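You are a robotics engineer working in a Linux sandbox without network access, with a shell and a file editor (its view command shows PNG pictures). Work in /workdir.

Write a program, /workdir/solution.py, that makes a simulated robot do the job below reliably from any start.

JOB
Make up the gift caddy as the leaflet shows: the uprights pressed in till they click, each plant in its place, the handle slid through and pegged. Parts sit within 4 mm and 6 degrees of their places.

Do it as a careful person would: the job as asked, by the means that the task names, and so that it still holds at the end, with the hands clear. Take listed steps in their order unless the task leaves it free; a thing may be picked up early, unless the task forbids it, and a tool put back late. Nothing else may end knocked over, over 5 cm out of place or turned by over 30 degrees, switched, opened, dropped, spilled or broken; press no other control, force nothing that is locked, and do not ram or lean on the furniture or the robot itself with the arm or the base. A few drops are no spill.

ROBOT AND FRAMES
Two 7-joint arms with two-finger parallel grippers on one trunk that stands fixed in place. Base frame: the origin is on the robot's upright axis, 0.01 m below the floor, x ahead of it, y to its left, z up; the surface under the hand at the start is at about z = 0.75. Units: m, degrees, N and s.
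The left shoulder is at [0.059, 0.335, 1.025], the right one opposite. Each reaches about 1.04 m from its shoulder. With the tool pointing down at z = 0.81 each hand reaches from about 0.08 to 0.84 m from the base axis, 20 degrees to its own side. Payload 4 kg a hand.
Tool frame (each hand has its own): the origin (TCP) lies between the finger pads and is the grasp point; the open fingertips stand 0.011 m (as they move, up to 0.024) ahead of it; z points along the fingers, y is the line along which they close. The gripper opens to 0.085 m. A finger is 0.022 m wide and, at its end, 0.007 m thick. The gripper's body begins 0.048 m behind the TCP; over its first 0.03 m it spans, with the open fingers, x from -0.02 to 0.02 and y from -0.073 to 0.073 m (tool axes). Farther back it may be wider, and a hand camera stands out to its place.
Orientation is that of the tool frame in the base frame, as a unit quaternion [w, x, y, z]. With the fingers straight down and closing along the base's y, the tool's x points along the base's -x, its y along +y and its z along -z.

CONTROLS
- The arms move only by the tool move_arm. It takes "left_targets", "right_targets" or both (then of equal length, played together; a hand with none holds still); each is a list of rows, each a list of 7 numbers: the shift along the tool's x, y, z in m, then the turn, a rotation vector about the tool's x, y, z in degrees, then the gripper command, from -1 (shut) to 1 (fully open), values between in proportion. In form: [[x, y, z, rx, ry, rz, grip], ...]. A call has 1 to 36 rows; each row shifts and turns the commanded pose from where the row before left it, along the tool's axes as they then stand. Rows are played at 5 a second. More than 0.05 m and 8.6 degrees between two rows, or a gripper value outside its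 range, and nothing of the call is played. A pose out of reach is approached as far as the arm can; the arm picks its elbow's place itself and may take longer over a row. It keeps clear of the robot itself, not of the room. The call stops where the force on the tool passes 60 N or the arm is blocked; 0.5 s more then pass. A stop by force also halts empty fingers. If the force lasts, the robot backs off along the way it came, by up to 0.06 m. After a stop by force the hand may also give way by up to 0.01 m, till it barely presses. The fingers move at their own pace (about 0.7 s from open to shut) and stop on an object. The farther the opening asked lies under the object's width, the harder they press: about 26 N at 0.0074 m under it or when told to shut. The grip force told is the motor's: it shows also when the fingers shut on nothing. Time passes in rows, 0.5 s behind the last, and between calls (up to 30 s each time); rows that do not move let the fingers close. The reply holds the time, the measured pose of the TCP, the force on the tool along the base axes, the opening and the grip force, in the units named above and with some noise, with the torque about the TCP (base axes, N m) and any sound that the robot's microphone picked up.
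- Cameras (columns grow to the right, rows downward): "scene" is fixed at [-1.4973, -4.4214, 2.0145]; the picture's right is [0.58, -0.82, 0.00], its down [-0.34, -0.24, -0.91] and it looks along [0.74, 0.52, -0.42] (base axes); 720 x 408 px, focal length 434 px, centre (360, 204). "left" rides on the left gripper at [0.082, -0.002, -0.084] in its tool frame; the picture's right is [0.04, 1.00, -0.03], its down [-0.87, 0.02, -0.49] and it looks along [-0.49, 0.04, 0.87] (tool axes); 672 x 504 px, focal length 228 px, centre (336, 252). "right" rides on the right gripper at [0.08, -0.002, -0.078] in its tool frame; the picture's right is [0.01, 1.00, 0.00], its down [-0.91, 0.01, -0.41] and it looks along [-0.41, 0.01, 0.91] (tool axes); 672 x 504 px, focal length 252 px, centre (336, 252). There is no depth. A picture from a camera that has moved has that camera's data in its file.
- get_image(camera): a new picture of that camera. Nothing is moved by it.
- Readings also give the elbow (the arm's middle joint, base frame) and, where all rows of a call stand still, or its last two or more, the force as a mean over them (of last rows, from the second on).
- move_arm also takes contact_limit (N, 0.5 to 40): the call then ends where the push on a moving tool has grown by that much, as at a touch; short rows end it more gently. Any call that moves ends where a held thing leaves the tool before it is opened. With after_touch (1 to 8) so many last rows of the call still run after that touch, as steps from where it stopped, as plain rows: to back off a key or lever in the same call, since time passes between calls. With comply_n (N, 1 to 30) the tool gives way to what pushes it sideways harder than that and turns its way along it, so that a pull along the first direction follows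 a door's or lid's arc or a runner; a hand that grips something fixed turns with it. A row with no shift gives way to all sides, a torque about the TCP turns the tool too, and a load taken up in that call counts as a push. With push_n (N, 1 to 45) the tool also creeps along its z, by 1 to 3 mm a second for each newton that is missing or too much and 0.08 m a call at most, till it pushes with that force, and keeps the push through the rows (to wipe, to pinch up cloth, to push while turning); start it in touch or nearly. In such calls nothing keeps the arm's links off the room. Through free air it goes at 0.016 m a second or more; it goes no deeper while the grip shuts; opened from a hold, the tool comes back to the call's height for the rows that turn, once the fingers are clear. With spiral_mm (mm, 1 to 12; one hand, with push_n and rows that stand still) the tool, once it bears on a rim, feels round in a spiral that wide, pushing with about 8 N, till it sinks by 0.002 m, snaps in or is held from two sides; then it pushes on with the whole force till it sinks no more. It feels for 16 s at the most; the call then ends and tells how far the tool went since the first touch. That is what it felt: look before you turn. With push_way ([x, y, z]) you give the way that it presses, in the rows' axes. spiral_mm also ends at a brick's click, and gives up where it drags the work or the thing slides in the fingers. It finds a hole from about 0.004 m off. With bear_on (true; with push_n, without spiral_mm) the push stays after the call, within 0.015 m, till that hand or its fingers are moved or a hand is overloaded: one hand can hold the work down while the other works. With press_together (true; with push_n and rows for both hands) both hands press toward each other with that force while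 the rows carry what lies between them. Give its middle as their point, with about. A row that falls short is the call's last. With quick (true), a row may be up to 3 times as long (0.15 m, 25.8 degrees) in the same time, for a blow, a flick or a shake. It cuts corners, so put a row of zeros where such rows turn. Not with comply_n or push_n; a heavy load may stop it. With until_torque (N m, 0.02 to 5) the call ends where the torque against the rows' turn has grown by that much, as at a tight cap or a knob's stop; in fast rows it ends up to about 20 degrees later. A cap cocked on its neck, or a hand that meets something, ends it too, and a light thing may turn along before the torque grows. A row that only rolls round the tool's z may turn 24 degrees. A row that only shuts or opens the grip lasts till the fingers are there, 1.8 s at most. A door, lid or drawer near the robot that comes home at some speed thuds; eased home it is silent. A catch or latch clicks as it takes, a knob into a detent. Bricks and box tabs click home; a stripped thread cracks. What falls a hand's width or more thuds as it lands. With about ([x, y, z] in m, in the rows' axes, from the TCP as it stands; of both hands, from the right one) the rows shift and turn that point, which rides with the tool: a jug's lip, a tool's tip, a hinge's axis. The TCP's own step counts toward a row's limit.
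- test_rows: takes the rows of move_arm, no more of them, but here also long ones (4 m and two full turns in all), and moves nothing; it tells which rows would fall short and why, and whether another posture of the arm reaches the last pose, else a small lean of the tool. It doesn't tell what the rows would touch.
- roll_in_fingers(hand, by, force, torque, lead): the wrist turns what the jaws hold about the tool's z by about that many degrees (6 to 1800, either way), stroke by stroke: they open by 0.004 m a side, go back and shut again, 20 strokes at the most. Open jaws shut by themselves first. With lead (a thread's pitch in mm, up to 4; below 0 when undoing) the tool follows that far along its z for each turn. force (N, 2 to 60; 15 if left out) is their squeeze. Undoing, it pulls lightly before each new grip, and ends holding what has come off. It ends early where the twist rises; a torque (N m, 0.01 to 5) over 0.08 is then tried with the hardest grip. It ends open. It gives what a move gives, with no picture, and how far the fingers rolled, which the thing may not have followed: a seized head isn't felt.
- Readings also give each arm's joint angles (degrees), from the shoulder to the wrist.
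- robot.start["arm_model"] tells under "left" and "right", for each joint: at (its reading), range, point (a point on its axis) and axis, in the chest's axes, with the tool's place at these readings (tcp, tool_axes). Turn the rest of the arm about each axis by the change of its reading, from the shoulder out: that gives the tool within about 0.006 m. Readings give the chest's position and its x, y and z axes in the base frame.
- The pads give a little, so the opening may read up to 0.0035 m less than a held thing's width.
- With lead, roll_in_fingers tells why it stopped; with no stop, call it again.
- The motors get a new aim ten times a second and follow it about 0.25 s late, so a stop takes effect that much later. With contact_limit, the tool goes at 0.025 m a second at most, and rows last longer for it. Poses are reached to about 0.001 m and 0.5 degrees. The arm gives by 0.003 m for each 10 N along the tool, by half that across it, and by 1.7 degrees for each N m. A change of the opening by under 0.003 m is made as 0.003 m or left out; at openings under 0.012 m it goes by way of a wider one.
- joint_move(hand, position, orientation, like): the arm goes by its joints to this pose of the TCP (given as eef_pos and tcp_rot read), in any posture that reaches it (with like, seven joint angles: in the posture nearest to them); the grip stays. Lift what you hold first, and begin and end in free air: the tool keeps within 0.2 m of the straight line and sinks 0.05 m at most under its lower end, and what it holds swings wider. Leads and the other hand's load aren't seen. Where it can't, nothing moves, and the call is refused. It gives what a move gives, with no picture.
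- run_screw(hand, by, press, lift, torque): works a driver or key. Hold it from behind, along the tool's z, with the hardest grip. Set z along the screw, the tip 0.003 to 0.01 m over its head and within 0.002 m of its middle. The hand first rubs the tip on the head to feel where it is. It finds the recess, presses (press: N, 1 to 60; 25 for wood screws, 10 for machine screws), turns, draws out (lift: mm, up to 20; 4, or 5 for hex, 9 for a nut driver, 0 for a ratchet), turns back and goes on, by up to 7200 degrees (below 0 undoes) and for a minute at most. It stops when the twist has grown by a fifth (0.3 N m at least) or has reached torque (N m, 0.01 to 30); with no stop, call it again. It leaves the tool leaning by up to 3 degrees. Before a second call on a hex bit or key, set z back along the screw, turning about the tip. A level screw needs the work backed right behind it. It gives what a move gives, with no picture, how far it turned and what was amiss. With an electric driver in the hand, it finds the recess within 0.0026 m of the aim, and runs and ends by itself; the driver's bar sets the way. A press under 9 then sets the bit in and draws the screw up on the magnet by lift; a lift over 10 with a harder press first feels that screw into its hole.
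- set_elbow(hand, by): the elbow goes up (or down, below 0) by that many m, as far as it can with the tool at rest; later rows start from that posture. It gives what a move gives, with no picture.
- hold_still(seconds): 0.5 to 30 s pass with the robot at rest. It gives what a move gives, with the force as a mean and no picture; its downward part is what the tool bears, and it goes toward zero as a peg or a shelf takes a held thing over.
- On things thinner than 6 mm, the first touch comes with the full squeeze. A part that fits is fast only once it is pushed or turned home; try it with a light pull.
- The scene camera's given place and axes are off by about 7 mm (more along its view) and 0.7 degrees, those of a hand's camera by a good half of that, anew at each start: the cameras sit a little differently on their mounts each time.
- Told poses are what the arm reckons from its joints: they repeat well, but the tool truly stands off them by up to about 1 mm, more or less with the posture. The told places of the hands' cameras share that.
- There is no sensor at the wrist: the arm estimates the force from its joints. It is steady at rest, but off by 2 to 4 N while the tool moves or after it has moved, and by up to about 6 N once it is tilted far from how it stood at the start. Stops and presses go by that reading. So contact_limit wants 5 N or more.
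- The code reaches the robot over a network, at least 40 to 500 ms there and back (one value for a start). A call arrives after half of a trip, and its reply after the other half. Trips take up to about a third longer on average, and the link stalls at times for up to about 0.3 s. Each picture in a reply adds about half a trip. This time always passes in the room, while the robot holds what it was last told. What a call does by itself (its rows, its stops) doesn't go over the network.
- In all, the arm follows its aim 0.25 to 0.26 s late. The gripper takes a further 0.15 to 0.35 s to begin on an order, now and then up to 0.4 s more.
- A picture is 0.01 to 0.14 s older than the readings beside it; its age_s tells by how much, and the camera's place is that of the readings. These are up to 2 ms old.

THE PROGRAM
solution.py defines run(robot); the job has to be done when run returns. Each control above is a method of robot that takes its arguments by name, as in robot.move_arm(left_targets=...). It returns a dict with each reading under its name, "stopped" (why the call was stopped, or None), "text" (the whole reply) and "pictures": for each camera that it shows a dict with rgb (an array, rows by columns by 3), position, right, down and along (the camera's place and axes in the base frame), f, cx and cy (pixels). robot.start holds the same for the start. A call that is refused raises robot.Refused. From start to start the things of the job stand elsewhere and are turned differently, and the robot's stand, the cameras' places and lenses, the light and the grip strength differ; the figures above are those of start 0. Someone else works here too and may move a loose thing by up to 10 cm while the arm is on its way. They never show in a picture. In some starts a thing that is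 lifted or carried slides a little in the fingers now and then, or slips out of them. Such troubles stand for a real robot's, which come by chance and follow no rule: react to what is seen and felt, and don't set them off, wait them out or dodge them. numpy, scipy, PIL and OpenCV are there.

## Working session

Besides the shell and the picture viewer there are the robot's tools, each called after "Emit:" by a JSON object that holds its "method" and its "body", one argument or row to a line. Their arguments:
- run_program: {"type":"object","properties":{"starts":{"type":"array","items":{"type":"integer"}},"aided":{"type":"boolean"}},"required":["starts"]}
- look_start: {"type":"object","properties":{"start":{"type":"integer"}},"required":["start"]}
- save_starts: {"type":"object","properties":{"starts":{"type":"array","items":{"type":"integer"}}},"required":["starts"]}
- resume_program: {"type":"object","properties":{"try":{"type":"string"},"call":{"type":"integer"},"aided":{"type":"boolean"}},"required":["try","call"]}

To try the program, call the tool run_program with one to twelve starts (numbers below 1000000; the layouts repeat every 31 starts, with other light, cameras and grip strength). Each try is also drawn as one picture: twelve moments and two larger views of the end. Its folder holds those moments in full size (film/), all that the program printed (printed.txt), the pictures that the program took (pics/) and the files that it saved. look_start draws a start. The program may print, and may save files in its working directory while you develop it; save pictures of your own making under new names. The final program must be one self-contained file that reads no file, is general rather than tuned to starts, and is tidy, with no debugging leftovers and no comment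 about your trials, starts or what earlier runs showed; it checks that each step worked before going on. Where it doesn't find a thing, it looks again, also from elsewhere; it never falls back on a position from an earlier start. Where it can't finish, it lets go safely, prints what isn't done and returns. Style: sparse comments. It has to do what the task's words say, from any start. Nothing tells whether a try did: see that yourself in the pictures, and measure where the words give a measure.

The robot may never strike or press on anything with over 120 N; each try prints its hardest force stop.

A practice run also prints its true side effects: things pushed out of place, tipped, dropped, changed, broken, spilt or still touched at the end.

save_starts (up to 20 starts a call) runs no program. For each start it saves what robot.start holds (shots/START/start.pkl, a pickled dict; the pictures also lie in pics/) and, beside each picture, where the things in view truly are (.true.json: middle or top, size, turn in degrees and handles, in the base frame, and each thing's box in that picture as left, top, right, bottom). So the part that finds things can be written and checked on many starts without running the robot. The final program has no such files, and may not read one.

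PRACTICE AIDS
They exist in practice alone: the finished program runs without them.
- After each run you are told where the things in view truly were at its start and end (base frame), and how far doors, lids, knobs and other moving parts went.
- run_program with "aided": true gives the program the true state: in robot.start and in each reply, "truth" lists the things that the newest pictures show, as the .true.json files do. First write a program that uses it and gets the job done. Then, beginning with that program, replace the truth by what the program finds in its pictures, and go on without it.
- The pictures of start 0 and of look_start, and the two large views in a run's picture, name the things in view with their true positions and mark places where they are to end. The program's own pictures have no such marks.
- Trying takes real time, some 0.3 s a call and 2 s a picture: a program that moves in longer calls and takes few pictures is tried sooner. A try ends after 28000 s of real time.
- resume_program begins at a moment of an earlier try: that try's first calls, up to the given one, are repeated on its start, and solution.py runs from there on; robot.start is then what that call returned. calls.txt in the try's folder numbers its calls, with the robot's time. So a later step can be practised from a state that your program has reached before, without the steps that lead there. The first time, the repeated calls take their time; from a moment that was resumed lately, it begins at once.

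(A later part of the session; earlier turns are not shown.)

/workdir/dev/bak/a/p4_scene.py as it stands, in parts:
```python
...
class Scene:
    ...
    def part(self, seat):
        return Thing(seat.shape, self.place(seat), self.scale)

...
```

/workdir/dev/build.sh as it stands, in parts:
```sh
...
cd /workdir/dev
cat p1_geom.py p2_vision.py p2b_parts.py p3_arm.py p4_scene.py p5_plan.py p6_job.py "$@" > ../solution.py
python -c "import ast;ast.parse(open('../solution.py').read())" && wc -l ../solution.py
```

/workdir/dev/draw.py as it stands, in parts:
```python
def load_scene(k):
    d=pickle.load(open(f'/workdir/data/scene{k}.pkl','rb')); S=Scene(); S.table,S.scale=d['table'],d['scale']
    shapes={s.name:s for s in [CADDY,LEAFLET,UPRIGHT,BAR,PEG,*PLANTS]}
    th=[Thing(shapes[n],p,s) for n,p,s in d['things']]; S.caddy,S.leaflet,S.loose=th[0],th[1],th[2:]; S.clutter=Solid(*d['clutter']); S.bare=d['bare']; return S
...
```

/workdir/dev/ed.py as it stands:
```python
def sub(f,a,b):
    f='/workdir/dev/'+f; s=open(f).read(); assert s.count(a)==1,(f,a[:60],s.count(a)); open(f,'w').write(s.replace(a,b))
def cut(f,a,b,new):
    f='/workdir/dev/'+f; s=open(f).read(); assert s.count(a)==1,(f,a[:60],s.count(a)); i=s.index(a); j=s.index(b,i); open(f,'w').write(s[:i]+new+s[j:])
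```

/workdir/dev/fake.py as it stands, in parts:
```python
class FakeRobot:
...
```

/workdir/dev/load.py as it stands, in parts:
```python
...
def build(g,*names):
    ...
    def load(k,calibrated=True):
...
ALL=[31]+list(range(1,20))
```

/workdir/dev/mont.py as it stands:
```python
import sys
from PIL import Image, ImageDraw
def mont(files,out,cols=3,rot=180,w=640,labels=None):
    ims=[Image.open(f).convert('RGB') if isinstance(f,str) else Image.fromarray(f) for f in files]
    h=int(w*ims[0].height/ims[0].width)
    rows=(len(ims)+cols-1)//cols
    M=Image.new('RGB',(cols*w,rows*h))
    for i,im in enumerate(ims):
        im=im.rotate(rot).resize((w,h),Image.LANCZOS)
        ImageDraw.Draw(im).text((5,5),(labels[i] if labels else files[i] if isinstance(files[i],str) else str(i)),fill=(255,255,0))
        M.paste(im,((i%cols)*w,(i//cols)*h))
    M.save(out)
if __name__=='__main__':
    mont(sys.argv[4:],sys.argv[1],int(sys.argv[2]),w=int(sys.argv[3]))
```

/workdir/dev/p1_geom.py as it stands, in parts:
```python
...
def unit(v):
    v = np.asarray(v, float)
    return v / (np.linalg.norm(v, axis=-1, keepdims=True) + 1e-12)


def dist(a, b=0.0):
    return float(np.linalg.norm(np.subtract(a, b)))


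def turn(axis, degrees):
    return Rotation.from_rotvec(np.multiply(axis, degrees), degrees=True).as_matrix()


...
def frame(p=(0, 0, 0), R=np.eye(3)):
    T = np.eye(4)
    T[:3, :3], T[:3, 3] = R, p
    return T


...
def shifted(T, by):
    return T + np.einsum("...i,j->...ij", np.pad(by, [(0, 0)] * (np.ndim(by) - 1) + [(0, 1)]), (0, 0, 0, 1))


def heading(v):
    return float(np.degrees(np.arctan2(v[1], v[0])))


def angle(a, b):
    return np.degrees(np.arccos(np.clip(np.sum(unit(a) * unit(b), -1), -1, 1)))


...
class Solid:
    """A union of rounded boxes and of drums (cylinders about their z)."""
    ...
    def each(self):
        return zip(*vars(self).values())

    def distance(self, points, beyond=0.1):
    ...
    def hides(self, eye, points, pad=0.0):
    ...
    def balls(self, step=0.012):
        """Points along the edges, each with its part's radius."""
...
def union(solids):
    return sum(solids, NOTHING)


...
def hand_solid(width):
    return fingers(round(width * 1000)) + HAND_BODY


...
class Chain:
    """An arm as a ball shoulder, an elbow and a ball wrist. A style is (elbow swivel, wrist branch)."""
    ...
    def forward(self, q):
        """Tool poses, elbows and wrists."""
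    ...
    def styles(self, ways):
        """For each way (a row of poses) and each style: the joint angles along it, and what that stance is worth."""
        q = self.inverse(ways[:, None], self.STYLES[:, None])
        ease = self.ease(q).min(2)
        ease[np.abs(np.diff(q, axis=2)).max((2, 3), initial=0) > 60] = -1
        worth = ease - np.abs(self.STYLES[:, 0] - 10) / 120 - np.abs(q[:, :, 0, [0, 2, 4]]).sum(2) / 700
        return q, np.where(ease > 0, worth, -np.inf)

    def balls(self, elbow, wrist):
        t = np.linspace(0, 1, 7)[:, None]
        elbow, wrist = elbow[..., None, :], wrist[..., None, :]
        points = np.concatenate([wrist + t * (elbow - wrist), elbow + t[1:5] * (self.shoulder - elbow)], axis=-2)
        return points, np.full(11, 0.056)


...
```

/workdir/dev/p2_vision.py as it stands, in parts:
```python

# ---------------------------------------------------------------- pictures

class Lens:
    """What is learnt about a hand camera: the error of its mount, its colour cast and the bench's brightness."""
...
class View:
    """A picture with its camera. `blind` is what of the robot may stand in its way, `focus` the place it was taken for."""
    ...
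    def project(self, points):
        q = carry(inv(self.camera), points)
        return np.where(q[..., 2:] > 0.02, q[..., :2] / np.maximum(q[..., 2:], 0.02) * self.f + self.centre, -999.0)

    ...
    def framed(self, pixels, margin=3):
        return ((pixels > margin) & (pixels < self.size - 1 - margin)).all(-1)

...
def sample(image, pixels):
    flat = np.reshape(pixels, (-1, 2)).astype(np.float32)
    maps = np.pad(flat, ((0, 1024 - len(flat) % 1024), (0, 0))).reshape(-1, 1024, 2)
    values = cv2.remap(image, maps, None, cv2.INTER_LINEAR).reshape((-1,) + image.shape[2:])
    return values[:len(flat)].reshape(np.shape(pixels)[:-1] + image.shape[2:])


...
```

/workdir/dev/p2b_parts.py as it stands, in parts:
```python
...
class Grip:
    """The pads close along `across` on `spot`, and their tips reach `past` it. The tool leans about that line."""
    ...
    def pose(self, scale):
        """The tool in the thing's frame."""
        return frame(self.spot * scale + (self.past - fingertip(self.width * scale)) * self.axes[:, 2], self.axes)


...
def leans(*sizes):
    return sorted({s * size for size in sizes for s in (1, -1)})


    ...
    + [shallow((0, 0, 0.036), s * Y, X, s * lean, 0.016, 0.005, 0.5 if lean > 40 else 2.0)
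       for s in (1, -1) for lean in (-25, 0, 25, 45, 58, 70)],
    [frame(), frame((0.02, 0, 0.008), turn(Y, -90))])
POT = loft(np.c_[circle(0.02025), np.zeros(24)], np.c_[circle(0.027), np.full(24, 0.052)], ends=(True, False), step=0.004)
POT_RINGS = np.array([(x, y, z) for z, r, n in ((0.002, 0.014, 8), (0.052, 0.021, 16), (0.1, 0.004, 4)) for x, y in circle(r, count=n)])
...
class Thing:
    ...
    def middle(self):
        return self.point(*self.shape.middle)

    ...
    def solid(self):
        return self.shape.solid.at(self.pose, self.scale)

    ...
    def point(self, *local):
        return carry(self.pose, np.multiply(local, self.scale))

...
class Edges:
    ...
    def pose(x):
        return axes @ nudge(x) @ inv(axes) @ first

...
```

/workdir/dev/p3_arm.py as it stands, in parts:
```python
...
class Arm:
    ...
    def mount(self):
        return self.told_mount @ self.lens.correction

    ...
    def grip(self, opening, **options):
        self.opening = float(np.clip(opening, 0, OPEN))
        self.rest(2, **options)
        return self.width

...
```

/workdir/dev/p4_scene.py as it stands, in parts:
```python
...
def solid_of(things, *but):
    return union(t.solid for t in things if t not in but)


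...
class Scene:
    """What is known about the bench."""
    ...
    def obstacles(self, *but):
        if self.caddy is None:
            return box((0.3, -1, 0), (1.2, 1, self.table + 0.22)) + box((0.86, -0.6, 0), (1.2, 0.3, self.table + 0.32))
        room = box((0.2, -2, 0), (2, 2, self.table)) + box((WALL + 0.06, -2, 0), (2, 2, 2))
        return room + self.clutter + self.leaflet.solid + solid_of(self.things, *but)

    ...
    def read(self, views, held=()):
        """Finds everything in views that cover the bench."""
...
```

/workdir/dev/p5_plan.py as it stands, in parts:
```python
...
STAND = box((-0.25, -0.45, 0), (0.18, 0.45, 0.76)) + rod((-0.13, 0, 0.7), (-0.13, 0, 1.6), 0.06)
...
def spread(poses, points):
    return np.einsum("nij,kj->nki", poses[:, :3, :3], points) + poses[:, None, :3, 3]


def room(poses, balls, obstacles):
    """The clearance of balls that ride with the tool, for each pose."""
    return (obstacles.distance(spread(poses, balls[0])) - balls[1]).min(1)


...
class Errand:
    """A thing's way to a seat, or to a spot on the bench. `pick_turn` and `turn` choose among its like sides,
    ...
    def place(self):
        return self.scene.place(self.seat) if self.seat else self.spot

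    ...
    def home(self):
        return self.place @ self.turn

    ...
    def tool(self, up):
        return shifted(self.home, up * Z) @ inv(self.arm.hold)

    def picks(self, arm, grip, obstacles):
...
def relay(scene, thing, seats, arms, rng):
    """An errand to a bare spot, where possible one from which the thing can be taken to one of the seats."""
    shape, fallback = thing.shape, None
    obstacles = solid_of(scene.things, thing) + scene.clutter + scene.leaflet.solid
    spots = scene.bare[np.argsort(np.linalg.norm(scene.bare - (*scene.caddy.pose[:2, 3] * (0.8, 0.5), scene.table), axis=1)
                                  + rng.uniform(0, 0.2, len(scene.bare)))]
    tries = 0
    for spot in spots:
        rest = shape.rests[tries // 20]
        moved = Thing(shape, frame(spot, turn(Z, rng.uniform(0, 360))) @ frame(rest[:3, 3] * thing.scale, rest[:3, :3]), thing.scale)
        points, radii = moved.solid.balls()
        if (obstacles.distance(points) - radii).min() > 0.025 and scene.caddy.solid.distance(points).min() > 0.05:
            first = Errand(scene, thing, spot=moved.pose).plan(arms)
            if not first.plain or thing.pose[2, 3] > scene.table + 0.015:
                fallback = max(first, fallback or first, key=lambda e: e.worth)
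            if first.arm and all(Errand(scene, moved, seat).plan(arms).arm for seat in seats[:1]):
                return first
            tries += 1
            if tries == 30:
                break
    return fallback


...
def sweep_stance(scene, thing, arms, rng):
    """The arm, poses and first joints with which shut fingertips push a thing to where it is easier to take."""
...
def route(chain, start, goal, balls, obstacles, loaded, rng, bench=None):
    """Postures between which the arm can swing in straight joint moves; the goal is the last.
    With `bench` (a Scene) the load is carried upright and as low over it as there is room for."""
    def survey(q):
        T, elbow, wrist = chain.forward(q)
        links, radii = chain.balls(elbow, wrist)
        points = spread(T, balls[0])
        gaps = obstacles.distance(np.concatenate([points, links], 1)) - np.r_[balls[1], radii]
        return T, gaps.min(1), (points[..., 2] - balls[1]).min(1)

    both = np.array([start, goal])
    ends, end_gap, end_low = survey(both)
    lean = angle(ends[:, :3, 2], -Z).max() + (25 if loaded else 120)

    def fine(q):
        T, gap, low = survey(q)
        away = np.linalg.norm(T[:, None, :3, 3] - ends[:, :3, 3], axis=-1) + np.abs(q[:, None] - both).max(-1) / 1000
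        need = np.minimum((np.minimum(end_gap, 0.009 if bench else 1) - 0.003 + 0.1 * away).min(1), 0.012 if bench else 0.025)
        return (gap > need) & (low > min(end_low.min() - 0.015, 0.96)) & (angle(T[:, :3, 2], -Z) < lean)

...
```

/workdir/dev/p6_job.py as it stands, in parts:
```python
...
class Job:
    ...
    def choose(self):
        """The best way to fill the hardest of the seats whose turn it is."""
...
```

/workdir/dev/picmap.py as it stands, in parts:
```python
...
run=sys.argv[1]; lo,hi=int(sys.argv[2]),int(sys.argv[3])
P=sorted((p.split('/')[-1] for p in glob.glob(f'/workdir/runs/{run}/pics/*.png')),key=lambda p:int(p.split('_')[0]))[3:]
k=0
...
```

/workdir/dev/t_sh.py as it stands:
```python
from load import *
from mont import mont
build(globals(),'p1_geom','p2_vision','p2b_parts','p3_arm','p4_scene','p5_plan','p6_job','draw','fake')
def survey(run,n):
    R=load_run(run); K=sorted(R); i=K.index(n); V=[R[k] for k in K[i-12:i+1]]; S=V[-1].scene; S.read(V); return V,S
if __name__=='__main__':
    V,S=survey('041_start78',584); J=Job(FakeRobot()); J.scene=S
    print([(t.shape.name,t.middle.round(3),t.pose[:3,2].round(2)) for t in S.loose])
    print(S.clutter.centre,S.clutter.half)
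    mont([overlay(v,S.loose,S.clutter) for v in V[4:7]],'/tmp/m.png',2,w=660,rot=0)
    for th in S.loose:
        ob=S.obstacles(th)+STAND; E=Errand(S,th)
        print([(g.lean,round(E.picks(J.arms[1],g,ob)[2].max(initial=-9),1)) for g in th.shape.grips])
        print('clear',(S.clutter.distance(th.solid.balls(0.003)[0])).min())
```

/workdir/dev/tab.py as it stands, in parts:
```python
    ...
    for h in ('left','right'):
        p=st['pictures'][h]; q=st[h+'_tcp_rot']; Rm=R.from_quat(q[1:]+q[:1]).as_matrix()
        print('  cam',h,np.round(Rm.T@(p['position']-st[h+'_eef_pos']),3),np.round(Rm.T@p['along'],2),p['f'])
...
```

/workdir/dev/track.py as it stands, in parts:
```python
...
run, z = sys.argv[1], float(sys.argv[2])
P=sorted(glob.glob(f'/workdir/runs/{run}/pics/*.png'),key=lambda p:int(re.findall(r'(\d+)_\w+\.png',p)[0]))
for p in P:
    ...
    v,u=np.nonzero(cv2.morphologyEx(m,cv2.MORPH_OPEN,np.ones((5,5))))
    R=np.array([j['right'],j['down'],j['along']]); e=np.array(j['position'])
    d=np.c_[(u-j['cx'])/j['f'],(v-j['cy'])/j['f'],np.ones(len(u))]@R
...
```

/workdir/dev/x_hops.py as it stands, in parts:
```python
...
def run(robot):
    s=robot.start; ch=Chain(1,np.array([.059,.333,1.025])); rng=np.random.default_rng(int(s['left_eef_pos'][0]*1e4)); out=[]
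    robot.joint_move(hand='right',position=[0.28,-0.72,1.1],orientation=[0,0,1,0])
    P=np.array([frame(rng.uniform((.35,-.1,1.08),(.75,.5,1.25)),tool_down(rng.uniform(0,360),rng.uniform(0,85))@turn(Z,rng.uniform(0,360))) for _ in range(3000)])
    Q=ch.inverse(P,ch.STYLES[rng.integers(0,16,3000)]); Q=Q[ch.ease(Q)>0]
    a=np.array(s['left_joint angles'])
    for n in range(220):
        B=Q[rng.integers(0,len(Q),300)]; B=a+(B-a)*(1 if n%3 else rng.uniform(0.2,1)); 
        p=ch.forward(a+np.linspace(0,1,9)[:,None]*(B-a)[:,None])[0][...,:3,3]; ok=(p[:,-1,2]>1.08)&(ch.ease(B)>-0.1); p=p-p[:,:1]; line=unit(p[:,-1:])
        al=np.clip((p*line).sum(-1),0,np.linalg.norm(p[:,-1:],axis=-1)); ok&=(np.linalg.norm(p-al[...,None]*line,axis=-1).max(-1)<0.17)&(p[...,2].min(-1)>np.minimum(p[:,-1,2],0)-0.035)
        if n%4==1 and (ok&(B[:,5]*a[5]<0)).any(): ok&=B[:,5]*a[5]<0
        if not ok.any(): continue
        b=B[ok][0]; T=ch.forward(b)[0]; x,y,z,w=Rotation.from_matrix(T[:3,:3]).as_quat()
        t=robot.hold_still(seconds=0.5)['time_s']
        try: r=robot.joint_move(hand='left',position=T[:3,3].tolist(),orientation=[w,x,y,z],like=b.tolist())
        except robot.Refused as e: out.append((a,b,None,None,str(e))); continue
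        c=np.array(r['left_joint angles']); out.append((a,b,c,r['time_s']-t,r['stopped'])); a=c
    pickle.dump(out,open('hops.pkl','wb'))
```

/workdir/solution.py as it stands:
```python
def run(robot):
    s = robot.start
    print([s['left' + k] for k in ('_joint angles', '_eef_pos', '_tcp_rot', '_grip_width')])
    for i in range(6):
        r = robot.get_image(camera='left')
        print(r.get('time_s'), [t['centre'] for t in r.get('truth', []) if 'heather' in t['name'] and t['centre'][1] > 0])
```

```bash
cd /workdir; cp dev/bak/final2/solution.py solution.py; cat dev/t_low.py; echo ----; cat dev/t_low3.py; echo ---; cat dev/load.py
```

```text
from load import *
build(globals(),'p1_geom','p2_vision','p2b_parts','p3_arm','p4_scene','p5_plan','p6_job','draw','fake')
cv2.setNumThreads(1)
for k in ([int(a) for a in sys.argv[1:]] or ALL):
    R=FakeRobot(); J=Job(R); S=J.scene=load_scene(k%100); S.caddy.pose=S.caddy.like(frame(R=turn(Z,-90))); out=[k]; T=0
    while S.due[0].shape is not BAR:
        e=J.choose(); th=e.thing; arm=e.arm
        if th.shape in PLANTS:
            th.pose=th.pose@e.pick_turn; arm.hold=inv(e.grip.pose(th.scale)); arm.held=th
            def like(T,j):
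                q=arm.chain.styles(T[None,None])[0][0,:,0]; return q[np.abs(q-j).max(1).argmin()]
            a=like(shifted(th.pose@inv(arm.hold),0.03*Z),e.pick_joints); b=like(e.tool(e.mouth+0.033),e.joints); t0=time.time()
            r=route(arm.chain,a,b,arm.balls(),S.obstacles(th)+STAND,True,J.rng,(S.table+0.03,S.table+0.07,S.table+0.16)); T+=time.time()-t0
            if r:
                Q=np.concatenate([np.linspace(u,v,int(dist(u,v)/3)+5) for u,v in zip([a]+r,r)]); P=arm.chain.forward(Q)[0]@arm.hold
                out.append('%d:%d/%d/%d°'%(len(r),(P[:,2,3].mean()-S.table)*1000,(P[:,2,3].max()-S.table)*1000,angle(P[:,:3,2],Z).max()))
            else: out.append('--%d'%np.abs(a-b).max())
            arm.held=None
        th.pose=e.home
        if e.seat: S.loose.remove(th); e.seat.part=th; e.seat.done=True
    print(*out,'%.0fs'%T,flush=True)
----
from load import *
build(globals(),'p1_geom','p2_vision','p2b_parts','p3_arm','p4_scene','p5_plan','p6_job','draw','fake')
import pickle
ims=[]
for arg in sys.argv[1:]:
    k,i=map(int,arg.split(':')); c=pickle.load(open(f'/tmp/low{k}.pkl','rb'))[i]
    ch=Chain(c['side'],c['sh']); obs=Solid(*c['obs'])
    xs,ys=np.arange(1.0,0.3,-0.005),np.arange(0.45,-0.6,-0.005); G=np.stack(np.meshgrid(xs,ys,indexing='ij'),-1)
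    im=np.full(G.shape[:2]+(3,),255,np.uint8)
    for z,col in ((0.01,200),(0.05,140),(0.16,0)): im[obs.distance(np.dstack([G,np.full(G.shape[:2],c['table']+z)]))<0]=col
    im=cv2.resize(im,None,fx=2,fy=2,interpolation=0)
    px=lambda p:(int((0.45-p[1])*400),int((1.0-p[0])*400))
    for q,col in ((c['a'],(0,160,0)),(c['b'],(0,0,255))):
        T,e,w=ch.forward(q); cv2.circle(im,px(T[:3,3]),11,col); cv2.line(im,px(T[:3,3]),px(w),col); cv2.line(im,px(T[:3,3]-0.06*T[:3,1]),px(T[:3,3]+0.06*T[:3,1]),col)
    r=route(ch,c['a'],c['b'],c['balls'],obs,True,np.random.default_rng(0),tuple(c['table']+np.array([0.03,0.07,0.16,0.22])))
    if r:
        for p in ch.forward(np.concatenate([np.linspace(u,v,15) for u,v in zip([c['a']]+r,r)]))[0][:,:3,3]: cv2.circle(im,px(p),1,(255,0,0))
    ims.append(im)
cv2.imwrite('/tmp/m.png',np.vstack([np.hstack(ims[i:i+2]) for i in range(0,len(ims),2)]))
---
import pickle,sys,time,os
def src(*names):
    return '\n'.join(open(f'/workdir/dev/{n}.py').read() for n in names)
def build(g,*names):
    code=src(*names); open('/tmp/built_%d.py'%os.getpid(),'w').write(code)
    exec(compile(code,'/tmp/built_%d.py'%os.getpid(),'exec'),g)
    g['np'].set_printoptions(precision=4,suppress=True,linewidth=200)
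    def load(k,calibrated=True):
        np=g['np']; d=pickle.load(open(f'/workdir/data/{k}.pkl','rb'))
        corr={h:np.eye(4) for h in ('left','right')}; z=None
        if calibrated: corr,z=pickle.load(open(f'/workdir/data/cal{k}.pkl','rb'))
        L={h:g['Lens']() for h in corr}
        for h in corr: L[h].correction=corr[h]
        V=[g['View'](L[v['hand']],v['picture'],v['told'],v['tool'],g['Solid'](*v['blind'].values())) for v in d['views']]
        for v,w in zip(V,d['views']): v.hand=w['hand']
        if calibrated: g['balance'](V,z)
        T={}
        for t in d['truth']:
            if 'size' in t and not any(np.linalg.norm(np.subtract(t['centre'],u['centre']))<0.005 for u in T.get(t['name'],[])): T.setdefault(t['name'],[]).append(t)
        return V,T,z
    g['load']=load
ALL=[31]+list(range(1,20))
```

```bash
cd /workdir/dev; cat > t_low4.py <<'E'
from load import *
build(globals(),'p1_geom','p2_vision','p2b_parts','p3_arm','p4_scene',os.environ.get('P5','p5_plan'),'p6_job','draw','fake')
cv2.setNumThreads(1)
# collect the low-carry cases once
def cases(k):
    f=f'/tmp/lowc{k}.pkl'
    if os.path.exists(f) and not os.environ.get('FRESH'): return pickle.load(open(f,'rb'))
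    R=FakeRobot(); J=Job(R); S=J.scene=load_scene(k%100); S.caddy.pose=S.caddy.like(frame(R=turn(Z,-90))); C=[]
    while S.due[0].shape is not BAR:
        e=J.choose(); th=e.thing; arm=e.arm
        if th.shape in PLANTS:
            th.pose=th.pose@e.pick_turn; arm.hold=inv(e.grip.pose(th.scale)); arm.held=th
            def like(T,j):
                q=arm.chain.styles(T[None,None])[0][0,:,0]; return q[np.abs(q-j).max(1).argmin()]
            a=like(shifted(th.pose@inv(arm.hold),0.03*Z),e.pick_joints); b=like(e.tool(e.mouth+0.033),e.joints)
            J.rig.reply[arm.name+'_grip_width']=0.05
            C.append(dict(side=arm.chain.side,sh=arm.chain.shoulder,a=a,b=b,balls=arm.balls(0),obs=list(vars(S.obstacles(th)+STAND).values()),table=S.table,bare=S.bare,hold=arm.hold,lean=angle(e.grip.axes[:,2],e.grip.towards)))
            arm.held=None
        th.pose=e.home
        if e.seat: S.loose.remove(th); e.seat.part=th; e.seat.done=True
    pickle.dump(C,open(f,'wb')); return C
if __name__=='__main__':
  for k in ([int(a) for a in sys.argv[1:]] or ALL):
    out=[k]; C=cases(k); t0=time.time()
    for c in C:
        ch=Chain(c['side'],c['sh']); S=Scene(); S.table,S.bare=c['table'],c['bare']; a,b=c['a'],c['b']
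        r=route(ch,a,b,c['balls'],Solid(*c['obs']),True,np.random.default_rng(0),S)
        if r:
            Q=np.concatenate([np.linspace(u,v,int(dist(u,v)/3)+5) for u,v in zip([a]+r,r)]); P=ch.forward(Q)[0]@c['hold']
            out.append('%d:%d/%d'%(len(r),(P[:,2,3].mean()-S.table)*1000,(P[:,2,3].max()-S.table)*1000))
        else: out.append('--%d(l%d)'%(np.abs(a-b).max(),c['lean']))
    print(*out,'%.0fs'%(time.time()-t0),flush=True)
E
cat two.sh; (timeout 560 python t_low4.py 31 1 2 3 4 5 6 7 8 9 > /tmp/a.txt 2>&1 &  timeout 560 python t_low4.py 17 10 11 12 13 14 15 16 18 19 > /tmp/b.txt 2>&1; wait); cat /tmp/a.txt /tmp/b.txt
```

```text
#!/bin/bash
export OMP_NUM_THREADS=1 OPENBLAS_NUM_THREADS=1
cd /workdir/dev; s=$1; shift; python $s 0 "$@" > /tmp/a0 2>&1 & python $s 1 "$@" > /tmp/a1 2>&1; wait; cat /tmp/a0 /tmp/a1 | sed 's/np.float64//g; s/array//g'
31 6:113/162 3:53/74 4:55/74 3:66/74 2:43/74 3:52/74 4s
1 5:52/72 3:61/72 4:64/72 3:47/72 4:43/72 6:40/72 5s
2 2:60/73 2:59/74 2:57/73 4:102/160 5:87/162 7:54/73 22s
3 2:63/75 4:64/75 6:97/160 2:60/74 3:50/74 5:33/74 9s
4 3:64/72 4:53/72 4:58/79 2:62/72 4:46/72 4:46/72 2s
5 3:51/75 7:43/75 4:67/75 5:47/75 6:52/75 4:53/75 17s
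6 5:72/160 2:62/75 5:47/75 5:96/220 4:99/170 6:45/75 14s
7 5:56/74 4:64/74 5:55/74 5:42/74 4:56/74 2:27/32 3:55/74 3s
8 3:46/73 6:60/73 4:42/73 4:44/73 6:56/73 3:46/73 12s
9 3:65/75 6:53/162 5:56/75 5:61/75 3:51/75 5:44/75 2s
17 4:56/72 4:45/72 3:43/72 3:50/72 2:60/72 3:46/72 3s
10 4:49/75 3:63/75 3:53/75 5:52/75 6:49/75 3:49/75 3s
11 3:51/73 3:65/73 6:40/73 2:56/73 4:45/73 5:46/73 15s
12 3:52/71 3:47/70 2:59/70 3:37/70 4:35/70 5:33/70 2s
13 6:59/162 3:54/74 4:47/73 4:47/73 3:46/73 5:45/73 8s
14 4:51/71 3:49/70 4:88/162 5:41/71 6:39/71 4:49/71 4s
15 2:63/71 4:48/72 4:52/71 4:55/71 5:43/71 4:48/71 19s
16 2:65/74 4:61/74 4:53/74 3:49/74 4:41/74 6:43/74 2s
18 6:66/160 3:48/71 4:60/71 2:60/71 4:56/71 4:48/71 6s
19 5:60/71 5:50/71 6:77/163 6:51/71 4:56/71 3:48/71 15s
```

Emit:
{"method": "save_starts", "body": {
  "starts": [203,212,214]
}}

```text
shots/203: start.pkl, pics/000_scene.true.json, pics/000_right.true.json, pics/000_left.true.json
shots/212: start.pkl, pics/000_scene.true.json, pics/000_right.true.json, pics/000_left.true.json
shots/214: start.pkl, pics/000_scene.true.json, pics/000_right.true.json, pics/000_left.true.json
```

```bash
cd /workdir/dev; cat > t_pics.py <<'E'
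from t_sh import *
import glob,re,json
class Pics:
    """Replays surveys from an unaided run's pictures (needs save_starts for that start)."""
    def __init__(s,run):
        s.P={int(re.findall(r'(\d+)_\w+\.png',p)[0]):p for p in glob.glob(f'/workdir/runs/{run}/pics/*.png')}; s.N=sorted(s.P)[1:]
        st=pickle.load(open(f'/workdir/shots/{run.split("start")[1]}/start.pkl','rb')); s.mount={}; s.L={h:Lens() for h in HANDS}
        for h in HANDS:
            w,x,y,z=st[h+'_tcp_rot']; s.mount[h]=inv(frame(st[h+'_eef_pos'],Rotation.from_quat([x,y,z,w]).as_matrix()))@s.told(st['pictures'][h])
    def told(s,j):
        U,_,V=np.linalg.svd(np.c_[j['right'],j['down'],j['along']]); return frame(j['position'],U@V)
    def view(s,n,width=0.085):
        p=s.P[n]; h='left' if 'left' in p else 'right'; j=json.load(open(p[:-3]+'json')); j['rgb']=cv2.imread(p)[...,::-1].copy()
        told=s.told(j); tool=told@inv(s.mount[h]); return View(s.L[h],j,told,tool,hand_solid(width).at(tool))
    def survey(s,n):
        i=s.N.index(n) if n else 0; return [s.view(k) for k in s.N[i:i+13]]
def tell(S):
    print('table',round(S.table,4),''.join('0?1'[bool(s.part)+bool(s.done)] for s in S.seats),[(t.shape.name[:3],(t.pose[:3,3]*1000).round(1).tolist(),round(t.pose[2,2],4)) for t in S.loose])
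if __name__=='__main__':
    P=Pics('053_start203'); S=Scene(); S.read(P.survey(0)); tell(S)
    S.read(P.survey(277)); tell(S)
E
python t_pics.py | sed 's/np.float64//g'
```

```text
table 0.7298 00000000000 [('upr', [702.6, -349.1, 733.9], (1.0)), ('upr', [694.0, -412.3, 734.0], (1.0)), ('han', [446.8, -194.9, 740.1], (1.0)), ('pur', [771.1, 221.7, 729.9], (1.0)), ('red', [472.5, 192.4, 729.9], (1.0)), ('whi', [536.4, 267.0, 729.9], (1.0)), ('red', [709.4, 70.1, 729.9], (1.0)), ('whi', [552.6, 119.7, 729.9], (1.0)), ('pur', [583.6, 25.4, 729.9], (1.0)), ('peg', [548.3, -415.5, 729.8], (1.0)), ('peg', [644.0, -540.1, 729.8], (1.0))]
table 0.7298 ??101000000 [('han', [446.7, -194.9, 739.9], (1.0)), ('pur', [770.9, 222.0, 729.9], (1.0)), ('red', [709.6, 70.0, 729.9], (1.0)), ('red', [472.7, 192.0, 729.8], (1.0)), ('peg', [548.2, -415.4, 729.8], (1.0)), ('peg', [644.0, -540.0, 729.8], (1.0)), ('whi', [485.0, 94.1, 750.0], (0.1235))]
```

```bash
cd /workdir/dev
cat > t_212.py <<'E'
from t_pics import *
def scene_of(run,n,done):
    f=f'/tmp/S_{run}_{n}.pkl'
    if not os.path.exists(f):
        P=Pics(run); S=Scene(); S.read(P.survey(0))
        for s,d in zip(S.seats,done):
            if d=='1': s.part,s.done=Thing(s.shape,S.place(s),S.scale),True
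        S.read(P.survey(n))
        pickle.dump(dict(th=[(t.shape.name,t.pose,t.scale) for t in [S.caddy,S.leaflet,*S.loose]],seats=[(s.part and s.part.pose,s.done) for s in S.seats],table=S.table,scale=S.scale,cl=list(vars(S.clutter).values()),bare=S.bare),open(f,'wb'))
    d=pickle.load(open(f,'rb')); S=Scene(); N={s.name:s for s in (CADDY,LEAFLET,UPRIGHT,BAR,PEG,*PLANTS)}
    S.caddy,S.leaflet,*S.loose=[Thing(N[a],b,c) for a,b,c in d['th']]; S.table,S.scale,S.clutter,S.bare=d['table'],d['scale'],Solid(*d['cl']),d['bare']
    for s,(p,dn) in zip(S.seats,d['seats']): s.part,s.done=(None if p is None else Thing(s.shape,p,S.scale)),dn
    return S
if __name__=='__main__':
    S=scene_of('053_start212',343,'11110000000'); tell(S); J=Job(FakeRobot()); J.scene=S
    e=J.choose(); th=e.thing; arm=e.arm; print(arm.name,th.middle)
    th.pose=th.pose@e.pick_turn; arm.hold=inv(e.grip.pose(th.scale)); arm.held=th; J.rig.reply[arm.name+'_grip_width']=0.05
    def like(T,j):
        q=arm.chain.styles(T[None,None])[0][0,:,0]; return q[np.abs(q-j).max(1).argmin()]
    a=like(shifted(th.pose@inv(arm.hold),0.03*Z),e.pick_joints); b=like(e.tool(e.mouth+0.033),e.joints); ob=S.obstacles(th)+STAND
    print('start gap',room(arm.chain.forward(a[None])[0],arm.balls(0),ob))
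    for seed in range(5):
        t0=time.time(); r=route(arm.chain,a,b,arm.balls(0),ob,True,np.random.default_rng(seed),S)
        if not r: print('none'); continue
        T=arm.chain.forward(np.concatenate([np.linspace(u,v,30) for u,v in zip([a]+r,r)]))[0]
        print(len(r),'gap to fitted parts',room(T,arm.balls(0),solid_of(S.fitted)).min(),'loose',room(T,arm.balls(0),solid_of(S.loose,th)).min(),time.time()-t0)
E
python t_212.py | sed 's/np.float64//g'
```

```text
table 0.7404 11110000000 [('han', [425.8, -183.7, 750.2], (1.0)), ('red', [522.1, 235.1, 740.4], (1.0)), ('pur', [717.1, -35.5, 740.4], (1.0)), ('whi', [655.2, 99.2, 740.5], (1.0)), ('peg', [461.1, -269.8, 740.3], (1.0)), ('peg', [386.7, -419.6, 740.4], (1.0)), ('pur', [733.8, -27.5, 770.9], (-0.0792))]
right [ 0.7171 -0.0355  0.8094]
start gap [-0.0115]
5 gap to fitted parts 0.009940419649397791 loose -0.01148272904007358 0.8111164569854736
4 gap to fitted parts 0.003837473592386872 loose -0.01148272904007358 0.18538737297058105
6 gap to fitted parts 0.011665877209462543 loose -0.013502078398314195 0.3778951168060303
5 gap to fitted parts -0.0017358671600844894 loose -0.012400561791412239 0.2741680145263672
5 gap to fitted parts -0.002475584994046598 loose -0.01148272904007358 0.36475634574890137
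```

```bash
cd /workdir/dev; python - <<'E'
from ed import sub
sub('p5_plan.py','''    def survey(q):
        T, elbow, wrist = chain.forward(q)
        links, radii = chain.balls(elbow, wrist)
        points = spread(T, balls[0])
        gaps = obstacles.distance(np.concatenate([points, links], 1)) - np.r_[balls[1], radii]
        return T, gaps.min(1), (points[..., 2] - balls[1]).min(1)

    both = np.array([start, goal])
    ends, end_gap, end_low = survey(both)
''','''    def survey(q, solids):
        T, elbow, wrist = chain.forward(q)
        links, radii = chain.balls(elbow, wrist)
        points = spread(T, balls[0])
        gaps = [solid.distance(np.concatenate([points, links], 1)) - np.r_[balls[1], radii] for solid in solids]
        return T, np.min(gaps, 2), (points[..., 2] - balls[1]).min(1)

    both, parts = np.array([start, goal]), [Solid(*part) for part in obstacles.each()]
    touched = survey(both, parts)[1].min(1) < 0
    groups = [union(itertools.compress(parts, chosen)) for chosen in (touched, ~touched)]
    ends, end_gap, end_low = survey(both, groups)
    end_gap = np.minimum(end_gap, np.maximum(end_gap.min(0), 0.007))[:, None]  # only what is touched at an end may be grazed
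''')
sub('p5_plan.py','''        T, gap, low = survey(q)
''','''        T, gap, low = survey(q, groups)
''')
sub('p5_plan.py','''- 0.003 + 0.1 * away).min(1), 0.012 if bench else 0.025)
        return (gap > need) &''','''- 0.003 + 0.1 * away).min(2), 0.012 if bench else 0.025)
        return (gap > need).all(0) &''')
E
python t_212.py | sed 's/np.float64//g' | tail -6
cat > t_214.py <<'E'
from t_212 import *
S=scene_of('053_start214',864,'11111111110'); tell(S); J=Job(FakeRobot()); J.scene=S
th=S.loose[0]; print(th.middle,th.pose[:3,2],'leaflet',S.leaflet.pose[:3,3],heading(S.leaflet.pose[:3,0]),S.leaflet.solid.distance(th.solid.balls(0.003)[0]).min(),S.leaflet.solid.distance(th.point(0,0,0.035)),S.clutter.centre)
E=Errand(S,th)
room_=box((0.2,-2,0),(2,2,S.table))
for name,ob in (('all',S.obstacles(th)),('no leaflet',room_+solid_of(S.things,th)),('no caddy',room_+S.leaflet.solid),('bare',room_)):
    print(name,[sum(len(E.picks(a,g,ob+STAND)[0]) for g in th.shape.grips) for a in J.arms])
for dx in (0.02,0.04,0.06,0.08,0.12):
    ob=room_+S.leaflet.solid+solid_of(S.things,th).at(frame(-dx*X))
    print(dx,[sum(len(E.picks(a,g,ob+STAND)[0]) for g in th.shape.grips) for a in J.arms])
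E
python t_214.py | sed 's/np.float64//g'
```

```text
start gap [-0.0115]
5 gap to fitted parts 0.009940419649397791 loose -0.01148272904007358 0.6588082313537598
4 gap to fitted parts 0.01016258265050517 loose -0.01148272904007358 0.3931748867034912
4 gap to fitted parts 0.010398510467797764 loose -0.01148272904007358 0.3426973819732666
6 gap to fitted parts 0.00880659440010374 loose -0.012400561791412239 0.4448671340942383
6 gap to fitted parts 0.011934472073692047 loose -0.01148272904007358 0.4763922691345215
table 0.7367 11111111110 [('peg', [853.4, -341.5, 782.3], (-0.9996))]
[ 0.854  -0.3412  0.7594] [ 0.0254  0.0132 -0.9996] leaflet [ 0.8694 -0.2647  0.7384] -2.0644959338659166 0.0023521889850840437 0.014089926944216498 [[ 0.6416 -0.5673  0.7512]
 [ 0.6307 -0.8797  0.7617]]
all [0, 0]
no leaflet [0, 0]
no caddy [0, 0]
bare [0, 0]
0.02 [0, 0]
0.04 [0, 0]
0.06 [0, 0]
0.08 [0, 0]
0.12 [0, 0]
```

```bash
cd /workdir/dev; cat draw.py | head -50; cat > t_214b.py <<'E'
from t_212 import *
S=scene_of('053_start214',864,''); P=Pics('053_start214'); th=S.loose[0]; ims=[]
for n in (581,864):
  for v in P.survey(n):
    p=v.project(th.middle)
    if v.framed(p,20) and not solid_of(S.things,th).hides(v.eye,th.middle[None])[0] and sample(v.clear,p[None])[0]>0.5:
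        ims.append(cv2.resize(cv2.getRectSubPix(v.rgb,(50,50),tuple(p)),None,fx=5,fy=5,interpolation=cv2.INTER_CUBIC)); print(n,v.eye)
mont(ims,'/tmp/m.png',5,w=250)
E
python t_214b.py
```

```text
def load_scene(k):
    d=pickle.load(open(f'/workdir/data/scene{k}.pkl','rb')); S=Scene(); S.table,S.scale=d['table'],d['scale']
    shapes={s.name:s for s in [CADDY,LEAFLET,UPRIGHT,BAR,PEG,*PLANTS]}
    th=[Thing(shapes[n],p,s) for n,p,s in d['things']]; S.caddy,S.leaflet,S.loose=th[0],th[1],th[2:]; S.clutter=Solid(*d['clutter']); S.bare=d['bare']; return S
def overlay(view,things,solid=None,zoom=1):
    im=cv2.resize(view.rgb,None,fx=zoom,fy=zoom,interpolation=cv2.INTER_CUBIC)
    def dot(P,c):
        for u,v in view.project(P):
            if view.framed(np.array([u,v])): cv2.circle(im,(int((u+.5)*zoom),int((v+.5)*zoom)),int(zoom>2)+int(zoom>5),c,-1)
    for t in things:
        o=t.shape.outline; P=carry(t.pose,o[:,:3]*t.scale); s=unit(view.eye-P)
        f=np.stack([((o[:,k:k+3]@t.pose[:3,:3].T)*s).sum(1) for k in (6,9)])
        dot(P[(f.max(0)>0)&((f.min(0)<0)|(o[:,12]>0))],(0,255,255))
    if solid is not None and len(solid.radius): dot(solid.balls(0.004)[0],(255,255,0))
    return im
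def load_run(name):
    D=pickle.load(open(f'/workdir/runs/{name}/views.pkl','rb')); shapes={s.name:s for s in [CADDY,LEAFLET,UPRIGHT,BAR,PEG,*PLANTS]}; out={}
    last={d['hand']:d['lens'] for d in D}
    for d in D:
        L=Lens(); L.correction,L.cast=last[d['hand']] if not d['things'] else d['lens']
        v=View(L,dict(rgb=cv2.imdecode(d['png'],1),f=d['f'],cx=d['centre'][0],cy=d['centre'][1]),d['told'],d['tool'],Solid(*d['blind'])); v.d=d
        S=Scene(); S.table,S.scale=d['table'],d['scale']
        if d['things']:
            th=[Thing(shapes[n],p,s) for n,p,s in d['things']]; S.caddy,S.leaflet,S.loose=th[0],th[1],th[2:]
        for s,(p,f) in zip(S.seats,d.get('seats',[])): s.part,s.done=(None if p is None else Thing(s.shape,p,S.scale)),f
        for s,f in zip(S.seats,d.get('filled',[])):
            if f: s.part,s.done=Thing(s.shape,S.place(s),S.scale),True
        if 'clutter' in d: S.clutter=Solid(*d['clutter'])
        v.scene=S; v.held=next((S.things[i+('filled' in d)] for i in d['held'].values()),None); out[d['n']]=v
    return out
def crop(view,im,point,zoom,half=(110,82)):
    u,v=((view.project(point)+.5)*zoom).astype(int); h=np.multiply(half,zoom).astype(int)
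    return np.pad(im,((2000,2000),(2000,2000),(0,0)))[v+2000-h[1]:v+2000+h[1],u+2000-h[0]:u+2000+h[0]]

def show_edges(view,thing,reach,cover,zoom,im=None):
    if im is None: im=cv2.resize(np.clip(view.rgb*1.5,0,255).astype(np.uint8),None,fx=zoom,fy=zoom,interpolation=cv2.INTER_CUBIC)
    e=Edges(view,thing,reach,cover); P=view.project(carry(thing.pose,e.local*thing.scale)); m=e.misses(thing.pose,thing.scale)
    for p,n,d in zip(P,e.normal,m):
        a,b=((p+.5)*zoom).astype(int),((p-n*d+.5)*zoom).astype(int)
        cv2.line(im,tuple(map(int,a)),tuple(map(int,b)),(255,255,0),1); cv2.circle(im,tuple(map(int,a)),2,(0,255,255),-1)
    return im
581 [ 0.7035 -0.2869  1.1868]
581 [ 0.6933 -0.5326  1.1804]
581 [ 0.5799 -0.6869  1.1595]
581 [ 0.3526 -0.5982  1.1517]
864 [ 0.7032 -0.2401  1.186 ]
864 [ 0.6772 -0.5435  1.1797]
864 [ 0.5689 -0.6719  1.1558]
864 [ 0.4091 -0.5933  1.1438]
864 [0.6191 0.5296 1.1628]
```

View /tmp/m.png

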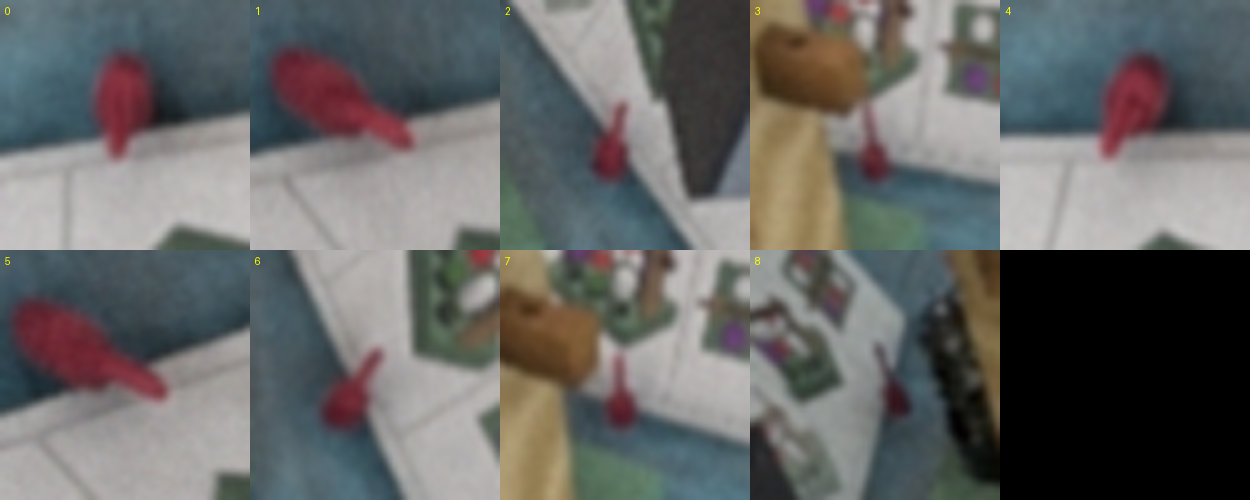

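```bash
cd /workdir/dev; F=$(grep -l '^PEG = Shape' p*.py); python - $F <<'E'
import sys
from ed import sub
sub(sys.argv[1],'''       for s in (1, -1) for lean in (-25, 0, 25, 45, 58, 70)],
    [frame(), frame((0.02, 0, 0.008), turn(Y, -90))])''','''       for s in (1, -1) for lean in (-25, 0, 25, 45, 58, 70)]
    + [Grip((-lean / 12000, 0, 0.018), Y, Z, lean, 0.0056, 0.0, 1.0) for lean in leans(0, 10, 20, 30, 45)],
    [frame(), frame((0.02, 0, 0.008), turn(Y, -90)), frame(PEG_TOP * Z, turn(Y, 180))])''')
sub('p5_plan.py','''    tries = 0
    for spot in spots:
        rest = shape.rests[tries // 20]
''','''    rests = [rest for rest in shape.rests[:1] + shape.rests for _ in range(10)]
    for spot in spots:
        rest = rests[0]
''')
sub('p5_plan.py','''            tries += 1
            if tries == 30:
                break
''','''            del rests[0]
            if not rests:
                break
''')
E
cat >> t_214.py <<'E'
def chain_of(S,J):
    for _ in range(5):
        t0=time.time()
        try: e=J.choose()
        except Trouble as x: print(x); return
        print(e.arm.name,'w',e.grip.width,'lean',round(angle(e.grip.axes[:,2],e.grip.towards)),'worth',round(e.worth,1),'to',bool(e.seat),e.home[:3,3],e.home[2,2].round(1),'%.0fs'%(time.time()-t0))
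        if e.seat: return
        e.thing.pose=e.home@frame(R=turn(Z,heading(-e.home[2,:3])))
chain_of(S,J)
th.pose=frame((0.5,-0.1,S.table+PEG_TOP*S.scale),turn(Y,180)); chain_of(S,J)
E
python t_214.py | sed 's/np.float64//g'
```

```text
table 0.7367 11111111110 [('peg', [853.4, -341.5, 782.3], (-0.9996))]
[ 0.854  -0.3412  0.7594] [ 0.0254  0.0132 -0.9996] leaflet [ 0.8694 -0.2647  0.7384] -2.0644959338659166 0.0023521889850840437 0.014089926944216498 [[ 0.6416 -0.5673  0.7512]
 [ 0.6307 -0.8797  0.7617]]
all [0, 0]
no leaflet [0, 0]
no caddy [0, 505]
bare [0, 505]
0.02 [0, 145]
0.04 [0, 243]
0.06 [0, 295]
0.08 [0, 400]
0.12 [0, 505]
the peg: no way to take it
left w 0.0056 lean 45 worth 3.4 to False [ 0.5659 -0.0392  0.7452] 0.0 19s
right w 0.016 lean 45 worth 4.1 to False [ 0.57   -0.14    0.7367] 1.0 5s
right w 0.016 lean 0 worth 5.7 to True [ 0.6954 -0.3979  0.8944] 1.0 3s
```

```bash
cd /workdir/dev; cat > t_land.py <<'E'
from t_sh import *
cv2.setNumThreads(1); res=[]
for k in ALL[int(sys.argv[1])::2]:
    rng=np.random.default_rng(k); J=Job(FakeRobot()); S=J.scene=load_scene(k); S.caddy.pose=S.caddy.like(frame(R=turn(Z,-90)))
    for s in S.seats[:-2]: s.part,s.done=Thing(s.shape,S.place(s),S.scale),True
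    S.loose=[]; ob=solid_of(S.things)+S.leaflet.solid+S.clutter; out=''
    for i in range(12):
        a=S.place(S.seats[-1-i%2])[:3,3].copy(); a[2]=S.table; a+=unit(a-S.caddy.pose[:3,3])*0.03; d=np.r_[rng.normal(0,0.1,2),0]
        R=turn(Z,rng.uniform(0,360)); th=None
        for t in np.linspace(0,1,60):
            n=Thing(PEG,frame(a+t*d,R)@PEG.rests[1],S.scale)
            if ob.distance(n.solid.balls(0.004)[0]).min()<0.001: break
            th=n
        if not th: continue
        S.loose=[th]; E=Errand(S,th); o=S.obstacles(th)+STAND
        if any(len(E.picks(a,g,o)[0]) for g in PEG.grips[::-1] for a in J.arms): c='.'
        elif sweep_stance(S,th,J.arms,rng)[0]: c='s'
        else: c='X(%d,%d)'%tuple(th.middle[:2]*100)
        out+=c
    print(k,S.caddy.pose[:2,3].round(2),out,flush=True)
E
time timeout 570 ./two.sh t_land.py
```

```text
31 [ 0.67 -0.03] X(68,-18)..sX(69,-19)sX(67,-20).X(69,-17).
2 [ 0.67 -0.26] s...X(81,-31).s.X(85,-31)sX(86,-26).
4 [ 0.69 -0.1 ] .ss..sss...s
6 [ 0.64 -0.19] s.sss..s..ss
8 [ 0.57 -0.14] s...s.X(58,-29).X(58,-27).s.
10 [ 0.69 -0.12] X(66,-31)s....X(70,-27)ss.X(64,-30).
12 [ 0.56 -0.3 ] ...ss..s..sX(69,-27)
14 [ 0.69 -0.28] s...s.X(72,-40)sX(73,-42)sX(73,-41).
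16 [ 0.63 -0.14] .....s
18 [ 0.61 -0.17] s.ss..s.....
1 [ 0.61 -0.21] s.s...s.s...
3 [ 0.73 -0.16] ssX(70,-31)s..X(72,-32).X(78,-32)sX(69,-31).
5 [ 0.53 -0.2 ] s.s.s.....s.
7 [ 0.72 -0.29] ...s..
9 [ 0.66 -0.12] .s.X(67,-30)..s
11 [ 0.55 -0.31] X(57,-45).X(54,-49).X(48,-49).ssX(55,-44).X(54,-52).
13 [ 0.53 -0.24] s...........
15 [ 0.66 -0.09] ....ss...sss
17 [ 0.64 -0.12] ..s...
19 [ 0.73 -0.13] X(78,-26)sX(78,-25)....sX(77,-26).X(80,-24).
real	4m3.851s
user	7m39.727s
sys	0m8.096s
```

```bash
cd /workdir/runs; N=$(ls -d 03[34]_* 041_* 04[6-9]_* 05[0-3]_* | wc -l); echo $N; cat 03[34]_*/printed.txt 041_*/printed.txt 04[6-9]_*/printed.txt 05[0-3]_*/printed.txt | grep Setback | sed 's/white heather\|purple heather/heather/' | cut -c1-90 | sort | uniq -c | sort -rn | head -40; grep -l "peg slipped" 03[34]_*/printed.txt 041_*/printed.txt 04[6-9]_*/printed.txt 05[0-3]_*/printed.txt | cut -d/ -f1 | tr '\n' ' '
```

```text
109
     35 Setback: the heather slipped out of the fingers
     18 Setback: the red cyclamen slipped out of the fingers
     15 Setback: the heather: out of reach
     11 Setback: the peg: out of reach
     11 Setback: the caddy isn't in sight
      9 Setback: no way for the left hand
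      8 Setback: the handle slipped out of the fingers
      8 Setback: the caddy isn't where it was
      7 Setback: the red cyclamen didn't hold
      5 Setback: the peg slipped out of the fingers
      5 Setback: the handle is gone from its place
      5 Setback: no view of the work
      4 Setback: the peg: no way to take it
      4 Setback: the handle: it can't be made out in the fingers
      3 Setback: the window: not found
      3 Setback: the red cyclamen has turned in the fingers
      3 Setback: the red cyclamen can't be made out in the fingers
      3 Setback: the heather: not found
      3 Setback: the heather: no way to take it
      3 Setback: reaching round the red cyclamen: something is in the way
      2 Setback: the upright slipped out of the fingers
      2 Setback: the upright can't be made out in the fingers
      2 Setback: the red cyclamen doesn't go in
      2 Setback: the peg: not found
      2 Setback: the heather is gone from its place
      2 Setback: the heather has turned in the fingers
      2 Setback: the fingers didn't close on the peg
      2 Setback: the fingers didn't close on the heather
      1 Setback: the red cyclamen: out of reach
      1 Setback: the red cyclamen is gone from its place
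      1 Setback: the peg isn't in its seat
      1 Setback: the peg doesn't go in
      1 Setback: the heather isn't where it was
      1 Setback: the handle isn't where it was
      1 Setback: the handle has turned in the fingers
      1 Setback: the handle can't be made out in the fingers
      1 Setback: the fingers didn't close on the upright
      1 Setback: the fingers didn't close on the handle
      1 Setback: no way for the right hand
      1 Setback: drawing back: left hand out of reach, approached as far as the arm can: row 6 (ro
041_start78 046_start80 047_start98 049_start25 053_start214 
```

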